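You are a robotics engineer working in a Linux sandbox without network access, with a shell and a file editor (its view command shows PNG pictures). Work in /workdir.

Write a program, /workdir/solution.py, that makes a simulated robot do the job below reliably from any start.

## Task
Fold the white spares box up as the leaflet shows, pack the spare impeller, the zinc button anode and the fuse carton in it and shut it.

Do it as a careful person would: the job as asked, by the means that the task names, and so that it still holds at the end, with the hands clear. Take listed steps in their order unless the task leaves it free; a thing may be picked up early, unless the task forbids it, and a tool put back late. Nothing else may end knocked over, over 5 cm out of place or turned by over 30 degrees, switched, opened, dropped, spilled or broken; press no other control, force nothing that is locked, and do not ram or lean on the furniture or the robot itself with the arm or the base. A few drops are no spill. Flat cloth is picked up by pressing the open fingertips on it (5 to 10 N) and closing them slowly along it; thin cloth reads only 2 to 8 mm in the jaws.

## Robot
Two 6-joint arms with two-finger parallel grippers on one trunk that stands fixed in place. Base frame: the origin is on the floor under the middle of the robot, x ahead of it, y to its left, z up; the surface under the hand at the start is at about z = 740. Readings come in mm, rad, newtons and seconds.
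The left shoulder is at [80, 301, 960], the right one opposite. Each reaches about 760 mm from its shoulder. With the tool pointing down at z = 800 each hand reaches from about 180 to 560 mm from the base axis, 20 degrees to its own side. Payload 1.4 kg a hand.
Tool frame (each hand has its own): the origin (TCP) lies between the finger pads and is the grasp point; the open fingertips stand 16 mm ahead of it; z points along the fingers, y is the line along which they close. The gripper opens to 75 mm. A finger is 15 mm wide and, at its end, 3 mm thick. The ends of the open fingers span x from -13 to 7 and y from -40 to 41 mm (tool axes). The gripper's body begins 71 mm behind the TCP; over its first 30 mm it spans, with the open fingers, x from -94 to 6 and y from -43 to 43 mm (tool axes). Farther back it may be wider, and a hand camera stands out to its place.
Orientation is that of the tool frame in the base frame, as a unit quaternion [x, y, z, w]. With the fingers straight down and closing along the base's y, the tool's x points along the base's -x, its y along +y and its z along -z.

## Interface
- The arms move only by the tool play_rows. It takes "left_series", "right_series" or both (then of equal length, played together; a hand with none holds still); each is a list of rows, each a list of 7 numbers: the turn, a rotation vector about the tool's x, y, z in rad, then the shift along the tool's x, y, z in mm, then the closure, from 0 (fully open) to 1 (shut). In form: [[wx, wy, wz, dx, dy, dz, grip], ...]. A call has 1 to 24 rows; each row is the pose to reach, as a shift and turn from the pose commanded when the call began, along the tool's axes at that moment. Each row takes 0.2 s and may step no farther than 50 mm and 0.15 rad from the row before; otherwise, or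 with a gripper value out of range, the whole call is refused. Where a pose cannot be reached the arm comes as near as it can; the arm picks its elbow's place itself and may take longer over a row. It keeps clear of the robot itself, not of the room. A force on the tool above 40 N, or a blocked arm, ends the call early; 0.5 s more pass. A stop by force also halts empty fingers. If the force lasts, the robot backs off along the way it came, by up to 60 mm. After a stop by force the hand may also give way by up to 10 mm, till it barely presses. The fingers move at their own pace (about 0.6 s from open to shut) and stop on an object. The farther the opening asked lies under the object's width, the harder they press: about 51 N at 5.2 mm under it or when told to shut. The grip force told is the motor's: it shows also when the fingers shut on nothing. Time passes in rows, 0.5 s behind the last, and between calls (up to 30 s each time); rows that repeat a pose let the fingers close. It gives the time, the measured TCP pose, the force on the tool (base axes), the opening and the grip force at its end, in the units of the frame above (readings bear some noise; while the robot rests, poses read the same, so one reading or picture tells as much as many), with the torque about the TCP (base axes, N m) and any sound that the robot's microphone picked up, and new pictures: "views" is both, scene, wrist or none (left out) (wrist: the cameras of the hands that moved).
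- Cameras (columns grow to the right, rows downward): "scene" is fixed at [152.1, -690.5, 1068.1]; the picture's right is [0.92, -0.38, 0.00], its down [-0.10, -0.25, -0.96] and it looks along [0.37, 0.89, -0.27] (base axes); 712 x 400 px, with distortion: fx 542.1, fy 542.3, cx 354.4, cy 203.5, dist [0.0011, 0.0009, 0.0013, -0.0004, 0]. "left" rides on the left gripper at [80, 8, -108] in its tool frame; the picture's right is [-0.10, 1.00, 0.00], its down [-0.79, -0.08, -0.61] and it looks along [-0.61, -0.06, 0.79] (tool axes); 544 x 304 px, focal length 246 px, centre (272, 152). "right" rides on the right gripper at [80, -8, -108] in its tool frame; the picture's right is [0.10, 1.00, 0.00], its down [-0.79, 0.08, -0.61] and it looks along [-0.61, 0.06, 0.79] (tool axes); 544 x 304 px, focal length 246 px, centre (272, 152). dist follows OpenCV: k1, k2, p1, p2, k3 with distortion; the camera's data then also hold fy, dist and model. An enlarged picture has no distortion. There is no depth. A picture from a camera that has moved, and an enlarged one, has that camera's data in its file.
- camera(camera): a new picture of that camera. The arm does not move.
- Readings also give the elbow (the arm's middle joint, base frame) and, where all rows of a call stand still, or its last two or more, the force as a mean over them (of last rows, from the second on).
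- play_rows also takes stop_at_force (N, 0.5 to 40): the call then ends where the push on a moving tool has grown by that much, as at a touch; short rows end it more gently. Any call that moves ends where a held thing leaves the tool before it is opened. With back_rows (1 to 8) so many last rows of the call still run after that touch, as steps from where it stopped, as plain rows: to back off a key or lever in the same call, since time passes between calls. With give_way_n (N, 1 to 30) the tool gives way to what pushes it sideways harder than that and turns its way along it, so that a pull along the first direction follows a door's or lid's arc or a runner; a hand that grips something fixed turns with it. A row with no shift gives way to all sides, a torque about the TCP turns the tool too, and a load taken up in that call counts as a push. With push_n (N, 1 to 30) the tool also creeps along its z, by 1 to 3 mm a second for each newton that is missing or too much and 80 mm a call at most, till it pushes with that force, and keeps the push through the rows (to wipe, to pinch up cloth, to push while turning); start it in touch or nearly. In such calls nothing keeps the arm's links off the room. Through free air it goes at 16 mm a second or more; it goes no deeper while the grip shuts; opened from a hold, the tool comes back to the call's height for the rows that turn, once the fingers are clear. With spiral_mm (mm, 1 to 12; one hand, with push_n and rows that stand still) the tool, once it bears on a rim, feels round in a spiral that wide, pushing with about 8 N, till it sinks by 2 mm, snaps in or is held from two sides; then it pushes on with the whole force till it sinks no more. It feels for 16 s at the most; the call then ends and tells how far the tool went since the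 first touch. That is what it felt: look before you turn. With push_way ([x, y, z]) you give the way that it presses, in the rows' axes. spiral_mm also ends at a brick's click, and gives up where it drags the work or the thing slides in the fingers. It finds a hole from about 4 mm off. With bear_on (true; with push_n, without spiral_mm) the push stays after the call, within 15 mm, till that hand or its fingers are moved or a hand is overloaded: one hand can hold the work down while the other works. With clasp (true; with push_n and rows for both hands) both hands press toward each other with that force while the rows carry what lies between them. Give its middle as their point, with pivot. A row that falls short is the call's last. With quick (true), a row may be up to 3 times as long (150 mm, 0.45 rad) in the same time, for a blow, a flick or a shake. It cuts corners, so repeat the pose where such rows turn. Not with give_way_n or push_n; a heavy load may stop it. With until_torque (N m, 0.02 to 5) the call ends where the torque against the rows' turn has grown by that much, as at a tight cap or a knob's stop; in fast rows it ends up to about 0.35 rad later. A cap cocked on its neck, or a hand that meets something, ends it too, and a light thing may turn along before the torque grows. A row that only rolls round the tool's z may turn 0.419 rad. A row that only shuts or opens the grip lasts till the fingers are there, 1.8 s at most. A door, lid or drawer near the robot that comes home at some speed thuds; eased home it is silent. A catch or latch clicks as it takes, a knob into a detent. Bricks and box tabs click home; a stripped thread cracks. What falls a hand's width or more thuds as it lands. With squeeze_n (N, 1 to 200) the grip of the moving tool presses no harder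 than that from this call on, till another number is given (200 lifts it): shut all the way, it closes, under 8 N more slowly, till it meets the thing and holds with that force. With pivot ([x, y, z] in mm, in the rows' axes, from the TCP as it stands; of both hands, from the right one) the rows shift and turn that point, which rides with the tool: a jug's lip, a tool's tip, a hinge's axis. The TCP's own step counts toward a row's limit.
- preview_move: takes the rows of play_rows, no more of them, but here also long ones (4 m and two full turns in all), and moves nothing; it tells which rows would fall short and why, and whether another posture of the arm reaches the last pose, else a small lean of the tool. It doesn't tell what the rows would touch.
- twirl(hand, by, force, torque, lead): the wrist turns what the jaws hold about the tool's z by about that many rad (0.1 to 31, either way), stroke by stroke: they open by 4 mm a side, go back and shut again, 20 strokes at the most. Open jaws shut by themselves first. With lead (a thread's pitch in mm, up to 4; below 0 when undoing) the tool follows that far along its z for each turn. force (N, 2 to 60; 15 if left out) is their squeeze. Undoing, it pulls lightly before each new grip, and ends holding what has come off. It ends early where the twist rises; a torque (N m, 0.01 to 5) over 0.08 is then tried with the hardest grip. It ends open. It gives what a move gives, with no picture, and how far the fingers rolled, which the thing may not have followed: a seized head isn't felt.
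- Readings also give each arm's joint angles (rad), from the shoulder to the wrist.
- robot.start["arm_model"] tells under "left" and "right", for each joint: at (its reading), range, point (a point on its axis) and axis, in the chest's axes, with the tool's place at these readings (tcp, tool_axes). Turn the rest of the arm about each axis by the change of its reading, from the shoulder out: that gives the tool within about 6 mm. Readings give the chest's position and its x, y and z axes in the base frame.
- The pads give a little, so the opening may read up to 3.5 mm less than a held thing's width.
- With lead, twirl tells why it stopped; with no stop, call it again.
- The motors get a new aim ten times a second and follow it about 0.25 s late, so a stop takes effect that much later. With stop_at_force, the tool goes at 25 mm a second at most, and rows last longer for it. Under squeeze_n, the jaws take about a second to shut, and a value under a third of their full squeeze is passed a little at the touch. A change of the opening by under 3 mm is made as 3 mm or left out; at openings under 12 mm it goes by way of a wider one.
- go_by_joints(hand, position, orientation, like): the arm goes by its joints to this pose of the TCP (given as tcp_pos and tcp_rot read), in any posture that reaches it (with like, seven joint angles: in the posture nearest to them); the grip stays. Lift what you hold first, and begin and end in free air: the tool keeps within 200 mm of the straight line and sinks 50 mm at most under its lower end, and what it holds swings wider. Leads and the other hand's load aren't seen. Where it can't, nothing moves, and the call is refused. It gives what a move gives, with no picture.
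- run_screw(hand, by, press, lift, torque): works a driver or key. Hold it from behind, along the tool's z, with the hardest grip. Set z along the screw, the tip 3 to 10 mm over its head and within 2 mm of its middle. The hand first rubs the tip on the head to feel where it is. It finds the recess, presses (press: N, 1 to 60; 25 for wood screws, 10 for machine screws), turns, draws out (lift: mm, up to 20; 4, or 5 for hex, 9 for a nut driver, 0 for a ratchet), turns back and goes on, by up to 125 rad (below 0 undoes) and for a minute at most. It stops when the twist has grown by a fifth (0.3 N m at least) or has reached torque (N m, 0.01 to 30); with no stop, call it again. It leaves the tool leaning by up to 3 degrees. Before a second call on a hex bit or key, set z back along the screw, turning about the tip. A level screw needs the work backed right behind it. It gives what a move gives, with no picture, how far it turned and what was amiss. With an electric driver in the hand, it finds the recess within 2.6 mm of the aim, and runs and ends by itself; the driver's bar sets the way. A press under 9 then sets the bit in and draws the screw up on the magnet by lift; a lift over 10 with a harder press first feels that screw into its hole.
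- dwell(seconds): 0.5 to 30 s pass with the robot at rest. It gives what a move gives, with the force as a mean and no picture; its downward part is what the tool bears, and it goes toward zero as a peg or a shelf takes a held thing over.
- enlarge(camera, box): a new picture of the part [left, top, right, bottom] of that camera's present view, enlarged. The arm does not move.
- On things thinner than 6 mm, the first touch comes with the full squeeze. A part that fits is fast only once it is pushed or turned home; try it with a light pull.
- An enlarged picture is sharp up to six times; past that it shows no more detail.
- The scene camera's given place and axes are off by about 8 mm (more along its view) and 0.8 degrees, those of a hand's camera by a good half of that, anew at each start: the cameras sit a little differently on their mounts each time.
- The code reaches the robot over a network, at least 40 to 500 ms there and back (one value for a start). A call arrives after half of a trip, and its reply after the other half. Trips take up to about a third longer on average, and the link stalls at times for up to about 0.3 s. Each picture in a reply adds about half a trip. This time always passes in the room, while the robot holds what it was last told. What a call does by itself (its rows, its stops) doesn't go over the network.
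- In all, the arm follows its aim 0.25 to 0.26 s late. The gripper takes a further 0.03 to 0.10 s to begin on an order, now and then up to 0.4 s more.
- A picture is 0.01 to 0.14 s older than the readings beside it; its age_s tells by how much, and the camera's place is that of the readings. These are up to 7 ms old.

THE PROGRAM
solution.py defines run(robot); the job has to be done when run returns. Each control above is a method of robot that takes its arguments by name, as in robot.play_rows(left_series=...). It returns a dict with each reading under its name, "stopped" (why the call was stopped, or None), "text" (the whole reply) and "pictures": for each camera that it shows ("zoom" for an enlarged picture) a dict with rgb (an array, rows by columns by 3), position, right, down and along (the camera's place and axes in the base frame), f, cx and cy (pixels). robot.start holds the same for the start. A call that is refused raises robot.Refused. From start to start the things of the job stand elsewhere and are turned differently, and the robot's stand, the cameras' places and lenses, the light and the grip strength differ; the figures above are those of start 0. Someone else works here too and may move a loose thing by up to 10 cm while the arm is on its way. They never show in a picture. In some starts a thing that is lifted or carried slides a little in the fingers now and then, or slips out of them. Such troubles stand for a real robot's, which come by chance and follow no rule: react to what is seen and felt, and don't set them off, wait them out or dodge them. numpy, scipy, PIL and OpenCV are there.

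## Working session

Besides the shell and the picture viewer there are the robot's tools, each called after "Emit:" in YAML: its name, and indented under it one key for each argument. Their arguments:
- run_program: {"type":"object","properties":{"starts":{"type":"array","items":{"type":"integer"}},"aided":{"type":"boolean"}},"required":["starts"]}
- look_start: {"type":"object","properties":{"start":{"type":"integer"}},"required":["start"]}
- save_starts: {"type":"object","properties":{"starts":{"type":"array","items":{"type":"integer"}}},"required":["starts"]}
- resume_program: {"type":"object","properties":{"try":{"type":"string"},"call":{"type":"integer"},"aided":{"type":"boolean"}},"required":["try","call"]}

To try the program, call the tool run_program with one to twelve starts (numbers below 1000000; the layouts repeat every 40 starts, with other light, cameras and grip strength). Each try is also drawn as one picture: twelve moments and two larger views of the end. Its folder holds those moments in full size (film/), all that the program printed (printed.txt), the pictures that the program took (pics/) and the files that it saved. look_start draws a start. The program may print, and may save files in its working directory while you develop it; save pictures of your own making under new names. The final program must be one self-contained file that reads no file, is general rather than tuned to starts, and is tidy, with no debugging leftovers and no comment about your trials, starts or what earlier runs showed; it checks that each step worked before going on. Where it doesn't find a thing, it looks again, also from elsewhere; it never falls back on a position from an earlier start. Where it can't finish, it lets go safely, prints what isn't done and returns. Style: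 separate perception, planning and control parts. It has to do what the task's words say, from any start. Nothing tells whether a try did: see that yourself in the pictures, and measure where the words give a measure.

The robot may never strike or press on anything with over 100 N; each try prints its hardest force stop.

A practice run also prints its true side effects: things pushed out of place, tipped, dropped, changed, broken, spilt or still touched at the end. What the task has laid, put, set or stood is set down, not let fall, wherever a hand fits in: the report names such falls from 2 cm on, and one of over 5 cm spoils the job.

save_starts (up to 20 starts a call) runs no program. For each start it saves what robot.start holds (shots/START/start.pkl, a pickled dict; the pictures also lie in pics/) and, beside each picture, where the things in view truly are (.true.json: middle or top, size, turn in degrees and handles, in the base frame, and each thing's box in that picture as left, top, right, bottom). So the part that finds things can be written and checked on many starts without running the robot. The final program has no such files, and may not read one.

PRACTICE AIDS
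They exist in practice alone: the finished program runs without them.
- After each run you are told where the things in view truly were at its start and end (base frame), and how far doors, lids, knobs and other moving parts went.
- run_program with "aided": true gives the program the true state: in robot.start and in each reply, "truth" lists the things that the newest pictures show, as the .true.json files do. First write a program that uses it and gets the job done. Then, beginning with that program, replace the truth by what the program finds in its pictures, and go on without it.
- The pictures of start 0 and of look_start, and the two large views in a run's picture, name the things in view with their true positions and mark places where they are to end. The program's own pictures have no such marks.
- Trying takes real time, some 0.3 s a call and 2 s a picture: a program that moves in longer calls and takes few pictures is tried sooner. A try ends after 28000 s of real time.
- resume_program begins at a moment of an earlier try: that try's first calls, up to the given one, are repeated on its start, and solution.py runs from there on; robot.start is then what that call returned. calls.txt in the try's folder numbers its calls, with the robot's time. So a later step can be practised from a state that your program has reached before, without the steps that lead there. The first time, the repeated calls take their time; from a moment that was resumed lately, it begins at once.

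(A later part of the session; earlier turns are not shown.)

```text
truly, at the start (base frame, mm): white spares box middle [462.0, -68.0, 741.0], turned 49.0 degrees; spare impeller middle [495.0, 400.0, 751.0], turned 98.0 degrees; white spares box inside top [460.0, -67.0, 743.0], turned 49.0 degrees; zinc button anode middle [499.0, 273.0, 750.0], turned -99.0 degrees; fuse carton middle [568.0, -474.0, 750.0], turned 176.0 degrees; white spares box lid middle [309.0, 64.0, 741.0], turned to -0.0 degrees (shut 90.0, open 0.0); white spares box lid flap middle [239.0, 125.0, 741.0], turned to 0.0 degrees (shut 90.0, open 0.0); white spares box right lid wing middle [380.0, 151.0, 741.0], turned to 0.0 degrees (shut 90.0, open 0.0); white spares box left back ear middle [304.0, -94.0, 741.0], turned to 0.0 degrees (shut 90.0, open 0.0); white spares box back wall middle [383.0, -1.0, 741.0], turned to 0.0 degrees (shut 90.0, open 0.0); white spares box right back ear middle [465.0, 92.0, 741.0], turned to 0.0 degrees (shut 90.0, open 0.0); white spares box left side middle [381.0, -161.0, 741.0], turned to 0.0 degrees (shut 90.0, open 0.0); white spares box left lid wing middle [233.0, -19.0, 741.0], turned to 0.0 degrees (shut 90.0, open 0.0); white spares box left front ear middle [459.0, -228.0, 741.0], turned to -0.0 degrees (shut 90.0, open 0.0); white spares box right side middle [542.0, 25.0, 741.0], turned to 0.0 degrees (shut 90.0, open 0.0); white spares box front wall middle [540.0, -136.0, 741.0], turned to -0.0 degrees (shut 90.0, open 0.0)
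truly, at the end (base frame, mm): white spares box middle [462.0, -68.0, 741.0], turned 49.0 degrees; spare impeller middle [495.0, 400.0, 751.0], turned 98.0 degrees; white spares box inside top [460.0, -67.0, 743.0], turned 49.0 degrees; zinc button anode middle [499.0, 273.0, 750.0], turned -99.0 degrees; fuse carton middle [568.0, -474.0, 750.0], turned 176.0 degrees
truly, parts that move: white spares box lid turns from 90 (shut) to 0 (open) degrees: -0 at the start, -0 to -0 on the way, -0 at the end; white spares box lid flap turns from 90 (shut) to 0 (open) degrees: 0 at the start, 0 to 0 on the way, 0 at the end; white spares box right lid wing turns from 90 (shut) to 0 (open) degrees: 0 at the start, 0 to 0 on the way, 0 at the end; white spares box left back ear turns from 90 (shut) to 0 (open) degrees: 0 at the start, 0 to 0 on the way, 0 at the end; white spares box back wall turns from 90 (shut) to 0 (open) degrees: 0 at the start, 0 to 0 on the way, 0 at the end; white spares box right back ear turns from 90 (shut) to 0 (open) degrees: 0 at the start, 0 to 0 on the way, 0 at the end; white spares box left side turns from 90 (shut) to 0 (open) degrees: 0 at the start, 0 to 0 on the way, 0 at the end; white spares box left lid wing turns from 90 (shut) to 0 (open) degrees: 0 at the start, 0 to 0 on the way, 0 at the end
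Traceback (most recent call last):
  File "solution.py", line 1379, in run
    p=a.picture('scene'); B,cam=find_blank(p); a.scene_fix=cam@inverse(p.pose); raw=p.pose; p.pose=cam
  File "solution.py", line 939, in picture
    picture.hide(robot_hulls({h: (self.at(h), self.width(h)) for h in HANDS}, camera))
                                  ~~~~~~~^^^
  File "solution.py", line 817, in at
    return self.model[hand].tool(self.joints(hand))
                                 ~~~~~~~~~~~^^^^^^
  File "solution.py", line 810, in joints
    return joints_read(hand, self.reply)
  File "solution.py", line 140, in joints_read
    q, s = reply[hand + "_joint angles"], SIDE[hand]
           ~~~~~^^^^^^^^^^^^^^^^^^^^^^^^
KeyError: 'left_joint angles'

start 16: the program crashed; ended at 5 s after 2 calls; force stops 0; side effects: none; picture: runs/047_start16/film.png
truly, at the start (base frame, mm): white spares box middle [413.0, 152.0, 741.0], turned -32.0 degrees; spare impeller middle [325.0, 523.0, 751.0], turned -25.0 degrees; white spares box inside top [414.0, 153.0, 743.0], turned -32.0 degrees; zinc button anode middle [309.0, 388.0, 750.0], turned -6.0 degrees; fuse carton middle [310.0, -167.0, 750.0], turned -163.0 degrees; white spares box inner wall middle [325.0, 14.0, 741.0], turned to -0.0 degrees (shut 90.0, open 0.0); white spares box wall top middle [341.0, 39.0, 741.0], turned to -0.0 degrees (shut 90.0, open 0.0); white spares box front wall middle [357.0, 64.0, 741.0], turned to -0.0 degrees (shut 90.0, open 0.0); white spares box left lid wing middle [428.0, 384.0, 741.0], turned to 0.0 degrees (shut 90.0, open 0.0); white spares box left front ear middle [254.0, 131.0, 741.0], turned to -0.0 degrees (shut 90.0, open 0.0); white spares box left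 back ear middle [364.0, 304.0, 741.0], turned to 0.0 degrees (shut 90.0, open 0.0); white spares box right front ear middle [461.0, -1.0, 741.0], turned to -0.0 degrees (shut 90.0, open 0.0); white spares box left side middle [309.0, 218.0, 741.0], turned to 0.0 degrees (shut 90.0, open 0.0); white spares box lid middle [521.0, 321.0, 741.0], turned to 0.0 degrees (shut 90.0, open 0.0); white spares box back wall middle [468.0, 239.0, 741.0], turned to -0.0 degrees (shut 90.0, open 0.0); white spares box lid flap middle [571.0, 400.0, 741.0], turned to 0.0 degrees (shut 90.0, open 0.0)
truly, at the end (base frame, mm): white spares box middle [413.0, 152.0, 741.0], turned -32.0 degrees; spare impeller middle [325.0, 523.0, 751.0], turned -25.0 degrees; white spares box inside top [414.0, 153.0, 743.0], turned -32.0 degrees; zinc button anode middle [309.0, 388.0, 750.0], turned -6.0 degrees; fuse carton middle [310.0, -167.0, 750.0], turned -163.0 degrees; white spares box left lid wing middle [428.0, 384.0, 741.0], turned to 0.0 degrees (shut 90.0, open 0.0); white spares box left back ear middle [364.0, 304.0, 741.0], turned to 0.0 degrees (shut 90.0, open 0.0); white spares box left side middle [309.0, 218.0, 741.0], turned to 0.0 degrees (shut 90.0, open 0.0)
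truly, parts that move: white spares box inner wall turns from 90 (shut) to 0 (open) degrees: -0 at the start, -0 to -0 on the way, -0 at the end; white spares box wall top turns from 90 (shut) to 0 (open) degrees: -0 at the start, -0 to -0 on the way, -0 at the end; white spares box front wall turns from 90 (shut) to 0 (open) degrees: -0 at the start, -0 to -0 on the way, -0 at the end; white spares box left lid wing turns from 90 (shut) to 0 (open) degrees: 0 at the start, 0 to 0 on the way, 0 at the end; white spares box left front ear turns from 90 (shut) to 0 (open) degrees: -0 at the start, -0 to -0 on the way, -0 at the end; white spares box left back ear turns from 90 (shut) to 0 (open) degrees: 0 at the start, 0 to 0 on the way, 0 at the end; white spares box right front ear turns from 90 (shut) to 0 (open) degrees: -0 at the start, -0 to -0 on the way, -0 at the end; white spares box left side turns from 90 (shut) to 0 (open) degrees: 0 at the start, 0 to 0 on the way, 0 at the end
Traceback (most recent call last):
  File "solution.py", line 1379, in run
    p=a.picture('scene'); B,cam=find_blank(p); a.scene_fix=cam@inverse(p.pose); raw=p.pose; p.pose=cam
  File "solution.py", line 939, in picture
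    picture.hide(robot_hulls({h: (self.at(h), self.width(h)) for h in HANDS}, camera))
                                  ~~~~~~~^^^
  File "solution.py", line 817, in at
    return self.model[hand].tool(self.joints(hand))
                                 ~~~~~~~~~~~^^^^^^
  File "solution.py", line 810, in joints
    return joints_read(hand, self.reply)
  File "solution.py", line 140, in joints_read
    q, s = reply[hand + "_joint angles"], SIDE[hand]
           ~~~~~^^^^^^^^^^^^^^^^^^^^^^^^
KeyError: 'left_joint angles'
```

```bash
cd /workdir && wc -l src/* dev/*.py && cat b.sh
```

```text
   120 src/a_geometry.py
   132 src/b_arm.py
    89 src/c_box.py
   205 src/d_see.py
   227 src/e_plan.py
   169 src/f_control.py
   272 src/g_job.py
    43 dev/cal.py
   162 dev/common.py
    44 dev/e1.py
    14 dev/e10.py
    22 dev/e11.py
    41 dev/e12.py
    28 dev/e13.py
    11 dev/e14.py
    23 dev/e15.py
    22 dev/e2.py
    30 dev/e3.py
    35 dev/e4.py
    22 dev/e5.py
    25 dev/e6.py
    20 dev/e7.py
    18 dev/e8.py
    30 dev/e9.py
    30 dev/feas.py
    63 dev/fit0.py
    23 dev/kin0.py
    15 dev/kin1.py
    11 dev/lib.py
    57 dev/lib0.py
    38 dev/mock.py
    15 dev/prof.py
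    29 dev/rect.py
    15 dev/stiff.py
     5 dev/t.py
     9 dev/t2.py
    13 dev/top.py
  2127 total
#!/bin/bash
cd /workdir; cat src/[a-z]_*.py dev/common.py "$@" > solution.py; python3 -m py_compile solution.py
```

```bash
cd /workdir && cat src/a_geometry.py src/b_arm.py src/c_box.py
```

```text
"""Fold the white spares box, pack the three spares in it and shut it."""
import copy
import itertools
import re

import cv2
import numpy as np
from scipy.optimize import least_squares
from scipy.spatial.distance import cdist
from scipy.spatial.transform import Rotation

# =============================================================================
# Geometry (mm and degrees; a pose is a 4 x 4 matrix)
# =============================================================================

HANDS = ("left", "right")
SIDE = {"left": 1, "right": -1}
TABLE = 740.0
X, Y, Z = np.eye(3)


class Trouble(Exception):
    """A step did not work and cannot be put right."""


class Hitch(Exception):
    """A try at a step went wrong; the step may be tried again."""


def opposite(hand):
    return HANDS[1 - HANDS.index(hand)]


def unit(v):
    v = np.asarray(v, float)
    return v / np.linalg.norm(v)


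def cosd(a):
    return np.cos(np.radians(a))


def sind(a):
    return np.sin(np.radians(a))


def wrap(a):
    return (a + 180.0) % 360.0 - 180.0


def spin(rotvec):
    return cv2.Rodrigues(np.asarray(rotvec, float))[0]


def spin_of(rot):
    return Rotation.from_matrix(rot).as_rotvec()


def turn(axis, angle):
    return spin(unit(axis) * np.radians(angle))


def pose(rot=None, at=(0, 0, 0)):
    T = np.eye(4)
    T[:3, :3] = np.eye(3) if rot is None else rot
    T[:3, 3] = at
    return T


def inverse(T):
    return pose(T[:3, :3].T, -T[:3, :3].T @ T[:3, 3])


def carry(T, points):
    return np.asarray(points, float) @ T[:3, :3].T + T[:3, 3]


def shifted(T, by):
    return pose(T[:3, :3], T[:3, 3] + by)


def about(point, rot):
    """The motion that turns by rot about the point."""
    point = np.asarray(point, float)
    return pose(rot, point - rot @ point)


def nudge(x):
    """The small motion given by a shift and a rotation vector."""
    return pose(spin(x[3:6]), x[:3])


def on_table(x, y, yaw):
    return pose(turn(Z, yaw), (x, y, TABLE))


def yaw_of(T):
    return float(np.degrees(np.arctan2(T[1, 0], T[0, 0])))


def blend(A, B, s):
    rot = A[:3, :3] @ spin(s * spin_of(A[:3, :3].T @ B[:3, :3]))
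    return pose(rot, A[:3, 3] + s * (B[:3, 3] - A[:3, 3]))


def gap(A, B):
    """Distance and angle between two poses."""
    angle = np.linalg.norm(spin_of(A[:3, :3].T @ B[:3, :3]))
    return float(np.linalg.norm(A[:3, 3] - B[:3, 3])), float(np.degrees(angle))


def axes(z, x):
    """The rotation with this z axis whose x axis is nearest to x."""
    z = unit(z)
    x = unit(np.asarray(x, float) - z * np.dot(x, z))
    return np.column_stack([x, np.cross(z, x), z])


DOWN = axes(-Z, -X)

# =============================================================================
# Model of an arm
# =============================================================================

# Joints as used here: azimuth, shoulder, elbow, wrist pitch, wrist yaw, roll.
JOINT_LOW = np.array([-2.58, -1.535, 0.035, -1.535, -1.535, -2.059])
JOINT_HIGH = np.array([2.58, 2.059, 3.054, 1.535, 1.535, 2.059])
UPPER_ARM, FOREARM, FOREARM_BEND = 264.0, 252.24, 0.2402
WRIST, HAND_LENGTH, HAND_OFFSET = 74.0, 166.3, 44.0
OPENING = 75.0
TIP = np.array([0.0, 0.0, 16.0])
STIFFNESS = np.array([80.0, 80.0, 80.0, 10.0, 10.0, 10.0]) * 1000.0  # N mm / rad


def arm_base(hand):
    return np.array([60.0, 300.0 * SIDE[hand], 960.0])


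def joints_read(hand, reply):
    q, s = reply[hand + "_joint angles"], SIDE[hand]
    return np.array([-s * q[0], q[1], q[3], q[4], s * (q[5] - np.pi / 2), -s * q[6]])


def arm_chain(hand, q):
    """Shoulder, elbow, wrist pitch and wrist yaw points, and the tool's pose."""
    out = np.array([np.cos(q[0]), np.sin(q[0]), 0.0])
    left = np.array([-out[1], out[0], 0.0])
    fore, pitch = q[1] + q[2] - FOREARM_BEND, q[1] + q[2] + q[3] - np.pi / 2
    shoulder = arm_base(hand) + 20.0 * out
    elbow = shoulder + UPPER_ARM * (np.sin(q[1]) * out + np.cos(q[1]) * Z)
    wrist = elbow + FOREARM * (np.sin(fore) * out + np.cos(fore) * Z)
    ahead = np.cos(pitch) * out - np.sin(pitch) * Z
    under = -np.sin(pitch) * out - np.cos(pitch) * Z
    z = np.cos(q[4]) * ahead + np.sin(q[4]) * left
    beside = np.sin(q[4]) * ahead - np.cos(q[4]) * left
    x = np.cos(q[5]) * under - np.sin(q[5]) * beside
    y = -np.sin(q[5]) * under - np.cos(q[5]) * beside
    knuckle = wrist + WRIST * ahead
    tool = pose(np.column_stack([x, y, z]), knuckle + HAND_LENGTH * z + HAND_OFFSET * x)
    return np.array([shoulder, elbow, wrist, knuckle]), tool


def forward(hand, q):
    return arm_chain(hand, q)[1]


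def tip_jacobian(hand, q):
    """How far the fingertip moves for each joint's turn (mm / rad)."""
    tip = carry(forward(hand, q), TIP)
    return np.column_stack([(carry(forward(hand, q + 1e-5 * e), TIP) - tip) / 1e-5 for e in np.eye(6)])


def solve_arm(hand, T):
    """Joint angles for a tool pose, and the room left to the nearest limit (rad)."""
    x, z = T[:3, 0], T[:3, 2]
    w = T[:3, 3] - HAND_LENGTH * z - HAND_OFFSET * x - arm_base(hand)
    azimuth = np.arctan2(w[1], w[0])
    out = np.array([np.cos(azimuth), np.sin(azimuth), 0.0])
    left = np.array([-out[1], out[0], 0.0])
    yaw = np.arcsin(np.clip(z @ left, -1, 1))
    pitch = np.arctan2(-z[2], z @ out)
    r, h = np.hypot(w[0], w[1]) - 20.0 - WRIST * np.cos(pitch), w[2] + WRIST * np.sin(pitch)
    span = np.hypot(r, h)
    bend = np.arccos(np.clip((span**2 - UPPER_ARM**2 - FOREARM**2) / (2 * UPPER_ARM * FOREARM), -1, 1))
    shoulder = np.arctan2(r, h) - np.arctan2(FOREARM * np.sin(bend), UPPER_ARM + FOREARM * np.cos(bend))
    elbow = bend + FOREARM_BEND
    under = -np.sin(pitch) * out - np.cos(pitch) * Z
    beside = np.sin(yaw) * (np.cos(pitch) * out - np.sin(pitch) * Z) - np.cos(yaw) * left
    q = np.array([azimuth, shoulder, elbow, pitch - shoulder - elbow + np.pi / 2, yaw, np.arctan2(-x @ beside, x @ under)])
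    room = min((q - JOINT_LOW).min(), (JOINT_HIGH - q).min(), (UPPER_ARM + FOREARM - span) / 100.0)
    return q, float(room)


class ArmModel:
    """Where the tool and its camera truly are, given what the motors read."""

    # Joint zeros, base shift and turn, camera shift and turn, sag of three joints.
    SPREAD = np.r_[np.radians([0.3, 0.6, 0.6, 3, 3, 3]), [12.0] * 3, np.radians([0.6] * 3),
                   [4.0] * 3, np.radians([0.4] * 3), np.radians([0.6] * 3)]

    def __init__(self, hand, start):
        self.hand = hand
        self.x = np.zeros(len(self.SPREAD))
        self.mount = inverse(forward(hand, joints_read(hand, start))) @ Picture(start["pictures"][hand]).pose

    def offsets(self, q, x):
        fore = np.sin(q[1] + q[2] - FOREARM_BEND)
        hand = np.sin(q[1] + q[2] + q[3]) * np.cos(q[4])
        return x[:6] + np.r_[0, x[18:21] * [np.sin(q[1]) + 0.7 * fore + 0.3 * hand - 1.3, fore + 0.4 * hand - 1, hand], 0, 0]

    def base(self, x):
        foot = arm_base(self.hand)
        return shifted(about(foot, spin(x[9:12])), x[6:9])

    def tool(self, q, x=None):
        x = self.x if x is None else x
        return self.base(x) @ forward(self.hand, q + self.offsets(q, x))

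    def camera_mount(self, x=None):
        x = self.x if x is None else x
        return pose(spin(x[15:18]) @ self.mount[:3, :3], self.mount[:3, 3] + x[12:15])

    def joints_for(self, T):
        """The motor readings at which the tool truly has this pose, and their room."""
        q, room = solve_arm(self.hand, inverse(self.base(self.x)) @ T)
        span_room = room if room < min((q - JOINT_LOW).min(), (JOINT_HIGH - q).min()) else np.inf
        q = q - self.offsets(q, self.x)
        return q, float(min((q - JOINT_LOW).min(), (JOINT_HIGH - q).min(), span_room))

    def calibrate(self, sightings, fingertips=None):
        """Fit the model to (joints, camera pose, information) and to the fingertips' pixels."""
        roots = []
        for _, _, information in sightings:
            noise = np.linalg.inv(information) + np.diag(np.r_[[0.7] * 3, np.radians([0.2] * 3)] ** 2)
            roots.append(np.linalg.cholesky(np.linalg.inv(noise)).T)

        def misfit(u):
            x = u * self.SPREAD
            mount, out = self.camera_mount(x), [u]
            for (q, seen, _), root in zip(sightings, roots):
                D = inverse(seen) @ self.tool(q, x) @ mount
                out.append(root @ np.r_[D[:3, 3], cv2.Rodrigues(D[:3, :3])[0].ravel()])
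            if fingertips is not None:
                lens, pixels = fingertips
                out.append((lens.project(SEEN_TIPS, mount)[0] - pixels).ravel() / 0.4)
            return np.concatenate(out)

        fit = least_squares(misfit, self.x / self.SPREAD, loss="soft_l1", f_scale=2.5, max_nfev=12)
        self.x = fit.x * self.SPREAD
        return float(np.sqrt(np.mean(fit.fun[len(self.x):] ** 2)))


# =============================================================================
# Model of the box
# =============================================================================

# The box frame has its origin on the table under the middle of the floor; y points to the lid.
CARD = 3.0
HALF_X, HALF_Y, WALL = 96.5, 76.5, 53.0
EAR_HINGE, EAR = 73.2, 59.5
WING_HINGE, WING = 92.1, 44.6
LID, FLAP, WALL_TOP, INNER = 143.1, 44.0, 6.7, 51.7


def symmetric(half):
    return half + [(-x, y) for x, y in half[::-1]]


def mirrored(outline, sx, sy=1):
    outline = [(sx * x, sy * y) for x, y in outline]
    return outline if sx * sy > 0 else outline[::-1]


def make_panels():
    """name: (parent, point of the crease, its axis, outline anticlockwise), all in the flat blank."""
    panels = {
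        "floor": (None, None, None, symmetric([(96.5, -76.5), (96.5, 76.5)])),
        "front": ("floor", (0, -76.5), -X, symmetric([(97.8, -129.5), (97.8, -84), (96.5, -76.5)])),
        "top": ("front", (0, -129.5), -X, symmetric([(93.2, -136.2), (93.5, -129.5)])),
        "inner": ("top", (0, -136.2), -X, symmetric([(36, -188), (37.5, -191), (68.5, -191), (70, -188),
                                                    (90.5, -188), (93.2, -136.2)])),
        "back": ("floor", (0, 76.5), X, symmetric([(96.5, 76.5), (96.5, 129.6)])),
        "lid": ("back", (0, 129.6), X, symmetric([(92.3, 129.6), (92.3, 272.7)])),
        "flap": ("lid", (0, 272.7), X, symmetric([(87.2, 272.7), (75.2, 316.7)])),
    }
    side = [(96.5, -73.2), (149.3, -73.2), (149.3, 73.2), (96.5, 73.2)]
    ear = [(100, 73.2), (147.5, 73.2), (147.5, 113.2), (137.5, 133), (100, 133)]
    wing = [(92.1, 136), (99, 137.3), (110, 144), (119, 153), (128, 167), (136.7, 185), (136.7, 248), (92.1, 265.6)]
    for s, sign in ((1, "+"), (-1, "-")):
        panels["side" + sign] = ("floor", (s * HALF_X, 0), -s * Y, mirrored(side, s))
        panels["front ear" + sign] = ("side" + sign, (0, -EAR_HINGE), -X, mirrored(ear, s, -1))
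        panels["back ear" + sign] = ("side" + sign, (0, EAR_HINGE), X, mirrored(ear, s))
        panels["wing" + sign] = ("lid", (s * WING_HINGE, 0), -s * Y, mirrored(wing, s))
    return panels


PANELS = make_panels()


def panel_poses(place, angles):
    """For each panel, the motion that takes it from the flat blank to where it is."""
    poses = {"floor": place}
    for name, (parent, point, axis, _) in PANELS.items():
        if parent:
            poses[name] = poses[parent] @ about((*point, CARD / 2), turn(axis, angles.get(name, 0.0)))
    return poses


def inside(outline, points, margin=0.0):
    """Which of the points lie in the outline, grown by the margin (its convex hull)."""
    hull = cv2.convexHull(np.array(outline, np.float32))[:, 0].astype(float)
    along = np.roll(hull, -1, 0) - hull
    normal = np.column_stack([along[:, 1], -along[:, 0]]) / np.linalg.norm(along, axis=1)[:, None]
    return (points[..., :2] @ normal.T - (hull * normal).sum(1)).max(-1) < margin


def edge_samples(outline, step):
    """Points along an outline, and the outward normals there."""
    points, normals = [], []
    for a, b in zip(np.array(outline, float), np.roll(np.array(outline, float), -1, 0)):
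        length = np.linalg.norm(b - a)
        if length > 10:
            d = (b - a) / length
            for t in np.linspace(3, length - 3, max(2, int((length - 6) / step) + 1)):
                points.append([*(a + t * d), 0])
                normals.append([d[1], -d[0], 0])
    return np.array(points), np.array(normals)


def on_blank(points, margin=0.0):
    return np.any([inside(panel[3], points, margin) for panel in PANELS.values()], 0)


def make_blank_rim():
    points, normals = map(np.vstack, zip(*(edge_samples(panel[3], 4.0) for panel in PANELS.values())))
    free = ~on_blank(points + 4.5 * normals) & ~on_blank(points + 8 * normals)
    return points[free] + CARD * Z, normals[free]


BLANK_RIM = make_blank_rim()
```

```bash
cd /workdir && cat src/d_see.py
```

```text
# =============================================================================
# Perception
# =============================================================================

SEEN_TIPS = np.array([[6.0, -39.2, 15.0], [6.0, 39.2, 15.0]])


class Picture:
    """A picture and the pose of its camera (x right, y down, z along the view)."""

    def __init__(self, data):
        self.rgb = np.ascontiguousarray(data["rgb"][..., :3])
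        rot = Rotation.from_matrix(np.column_stack([data["right"], data["down"], data["along"]]))
        self.pose = pose(rot.as_matrix(), data["position"])
        self.focal = np.array([data["f"], data.get("fy", data["f"])], float)
        self.centre = np.array([data["cx"], data["cy"]], float)
        self.dist = np.array(data.get("dist", np.zeros(5)), float)
        self.size = np.array(self.rgb.shape[1::-1])
        self.joints, self.hidden = None, np.zeros(self.rgb.shape[:2], np.uint8)

    def project(self, points, camera=None):
        """Pixels and depths of points."""
        camera = self.pose if camera is None else camera
        d = (np.asarray(points, float) - camera[:3, 3]) @ camera[:3, :3]
        u = d[..., :2] / np.maximum(d[..., 2:], 1.0)
        if self.dist.any():
            k1, k2, p1, p2 = self.dist[:4]
            x, y = u[..., 0], u[..., 1]
            r = np.minimum(x * x + y * y, 2.0)
            k = 1 + k1 * r + k2 * r * r
            u = np.stack([x * k + 2 * p1 * x * y + p2 * (r + 2 * x * x),
                          y * k + p1 * (r + 2 * y * y) + 2 * p2 * x * y], -1)
        return u * self.focal + self.centre, d[..., 2]

    def shows(self, points, border=3):
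        u, depth = self.project(points)
        return (depth > 20) & (u > border).all(-1) & (u < self.size - 1 - border).all(-1)

    def outline(self, points):
        """The outline in the picture of the convex body with these points, as far as it is before the camera."""
        u, depth = self.project(points)
        u = np.clip(u[depth > 15], -3000, 3000)
        return cv2.convexHull(u.astype(np.int32)) if len(u) > 2 else None

    def hide(self, hulls):
        mask = np.zeros_like(self.hidden)
        for outline in map(self.outline, hulls):
            if outline is not None:
                cv2.fillConvexPoly(mask, outline, 1)
        self.hidden = cv2.dilate(mask, np.ones((7, 7), np.uint8))

    def clear(self, points):
        """Which of the points are in the picture and not behind the robot."""
        return self.shows(points) & (sample(self.hidden, self.project(points)[0]) == 0)

    def on_level(self, pixels, z):
        """The points at height z that these pixels show."""
        u = (np.asarray(pixels, float) - self.centre) / self.focal
        rays = np.concatenate([u, np.ones_like(u[..., :1])], -1) @ self.pose[:3, :3].T
        return self.pose[:3, 3] + rays * (z - self.pose[2, 3]) / rays[..., 2:]


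def sample(image, pixels):
    pixels = np.asarray(pixels, np.float32)
    flat = pixels.reshape(-1, pixels.shape[-2], 2)
    out = cv2.remap(image, flat[..., 0], flat[..., 1], cv2.INTER_LINEAR, borderMode=cv2.BORDER_REPLICATE)
    return out.reshape(pixels.shape[:-1] + image.shape[2:])


def brownness(rgb):
    g = cv2.GaussianBlur(rgb, (0, 0), 1).astype(np.float32)
    return (g[..., 0] - g[..., 2]) / (g.sum(-1) + 30)


def whiteness(rgb):
    g = rgb.astype(np.float32)
    return 1.5 * g[..., 2] - 0.5 * g[..., 0]


def image_normals(picture, points, tangents, outward, camera=None):
    u = picture.project(points, camera)[0]
    t = picture.project(points + tangents, camera)[0] - u
    n = np.column_stack([t[:, 1], -t[:, 0]]) / (np.linalg.norm(t, axis=1)[:, None] + 1e-9)
    return u, n * np.sign(((picture.project(points + outward, camera)[0] - u) * n).sum(1))[:, None]


def peak(profiles, steps):
    """Place and height of each profile's highest point."""
    k = profiles[:, 1:-1].argmax(1) + 1
    a, b, c = (profiles[np.arange(len(k)), k + i] for i in (-1, 0, 1))
    return steps[k] + (steps[1] - steps[0]) * np.clip(0.5 * (a - c) / np.minimum(a - 2 * b + c, -1e-3), -1, 1), b


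def locate_camera(picture, place, reach=25):
    """Fit the camera's pose to the rim of the flat blank: (pose, information, points that fit) or None."""
    points, normals = carry(place, BLANK_RIM[0]), BLANK_RIM[1] @ place[:3, :3].T
    white, brown = whiteness(picture.rgb), brownness(picture.rgb)
    prior = np.diag(0.3 / np.array([25.0] * 3 + [0.1] * 3) ** 2)
    camera = picture.pose
    for radius in [r for r in (40, 25, 14, 8, 4, 3, 2) if r <= reach]:
        u, n = image_normals(picture, points, np.cross(normals, Z), normals, camera)
        steps = np.arange(-radius - 2, radius + 2.01, 0.5)
        levels = sample(white, u[:, None] + steps[:, None] * n[:, None])
        offset, drop = peak(levels[:, :-4] - levels[:, 4:], steps[2:-2])
        edge = u + offset[:, None] * n
        good = ((drop > 25) & (sample(brown, edge + 5 * n) > 0.06) & (picture.project(points, camera)[1] > 30)
                & (edge > 3).all(1) & (edge < picture.size - 4).all(1))
        if good.sum() < 30:
            return None
        for _ in range(4):
            def misfit(x):
                return ((picture.project(points[good], camera @ nudge(x))[0] - edge[good]) * n[good]).sum(1)
            r = misfit(np.zeros(6))
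            J = np.column_stack([(misfit(1e-4 * e) - r) / 1e-4 for e in np.eye(6)])
            weight = 1 / (1 + (r / max(0.4, radius / 6)) ** 2)
            D = inverse(picture.pose) @ camera
            H = J.T @ (J * weight[:, None]) + prior
            camera = camera @ nudge(-np.linalg.solve(H, J.T @ (weight * r) + prior @ np.r_[D[:3, 3], spin_of(D[:3, :3])]))
    fitting = int((np.abs(r) < 1).sum())
    return (camera, H, fitting) if fitting >= max(60, 0.8 * len(r)) else None


def blank_guesses(picture, count=4):
    """Likely places of the flat blank, best first, from the picture's colours on the table."""
    cell, low = 6.0, np.array([-150.0, -900.0])
    grid = np.stack(np.meshgrid(np.arange(220), np.arange(300), indexing="ij"), -1) * cell + low
    points = np.concatenate([grid, np.full(grid.shape[:2] + (1,), TABLE + CARD)], -1)
    u = picture.project(points)[0]
    brown, level = sample(brownness(picture.rgb), u), sample(picture.rgb.min(-1), u)
    seen = picture.shows(points)
    bench = seen & (brown > 0.08)
    white = seen & (brown < 0.05) & (level > (1.25 * np.median(level[bench]) if bench.any() else 90))
    offsets = np.stack(np.meshgrid(*[np.arange(-58, 59)] * 2, indexing="ij"), -1) * cell
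    body = on_blank(offsets).astype(np.float32)
    ring = on_blank(offsets, 22).astype(np.float32) - body
    on_body = white - 3.0 * bench.astype(np.float32)
    on_ring = 2.5 * bench - 2.5 * white.astype(np.float32)
    found = []
    for yaw in range(0, 360, 5):
        M = cv2.getRotationMatrix2D((58, 58), yaw, 1)
        score = sum(cv2.filter2D(image.astype(np.float32), -1, cv2.warpAffine(kernel, M, (117, 117)),
                                 borderType=cv2.BORDER_CONSTANT) for image, kernel in ((on_body, body), (on_ring, ring)))
        i = np.unravel_index(score.argmax(), score.shape)
        found.append((float(score[i]), *grid[i], yaw))
    guesses = []
    for _, x, y, yaw in sorted(found, reverse=True):
        if all(abs(wrap(yaw - yaw_of(g))) > 12 for g in guesses):
            guesses.append(on_table(x, y, yaw))
    return guesses[:count]


def find_blank(picture, guesses=None):
    """The blank's place and the camera's corrected pose, or None."""
    best = None
    for guess in blank_guesses(picture) if guesses is None else guesses:
        fit = locate_camera(picture, guess, 14)
        if fit and (best is None or fit[2] > best[1][2]):
            best = guess, fit
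    if best is None:
        return None
    guess, (camera, _, _) = best

    def moved(x):
        return shifted(about(guess[:3, 3], spin([0, 0, x[2]])), [x[0], x[1], 0])

    def misfit(x):
        D = inverse(picture.pose) @ moved(x) @ camera
        return np.r_[D[:3, 3] / 8.0, spin_of(D[:3, :3]) / 0.009]

    M = moved(least_squares(misfit, np.zeros(3)).x)
    return (M @ guess, M @ camera) if gap(M @ camera, picture.pose)[1] < 10 else None


def sight_blank(picture, place, reach):
    """The camera's pose in the blank's frame, and the information on it; or None."""
    fit = locate_camera(picture, place, reach)
    if fit is None and reach > 20:
        found = find_blank(picture)
        if found and abs(wrap(yaw_of(found[0]) - yaw_of(place))) < 20:
            nearer = copy.copy(picture)
            place, nearer.pose = found
            fit = locate_camera(nearer, place, 8)
    return fit and (inverse(place) @ fit[0], fit[1])


def find_fingertips(pictures, mount):
    """The pixels of the two open fingertips, which stay dark while the background changes."""
    brightest = np.max([p.rgb.max(-1) for p in pictures], 0).astype(np.float32)
    tips = []
    for u in pictures[0].project(SEEN_TIPS, mount)[0]:
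        corner = u.astype(int) - (26, 24)
        patch = cv2.resize(brightest[corner[1]:corner[1] + 52, corner[0]:corner[0] + 52], None, fx=4, fy=4,
                           interpolation=cv2.INTER_CUBIC)
        dark = patch < 0.5 * (np.percentile(patch, 3) + np.percentile(patch, 80))
        labels = cv2.connectedComponents(dark.astype(np.uint8))[1]
        if not labels[-1].any():
            return None
        rows, columns = np.nonzero(labels == np.bincount(labels[-1])[1:].argmax() + 1)
        if rows.min() == 0:
            return None
        end = rows < rows.min() + 10
        tips.append(corner + (np.array([columns[end].mean(), rows[end].mean()]) + 0.5) / 4 - 0.5)
    return pictures[0], np.array(tips)
```

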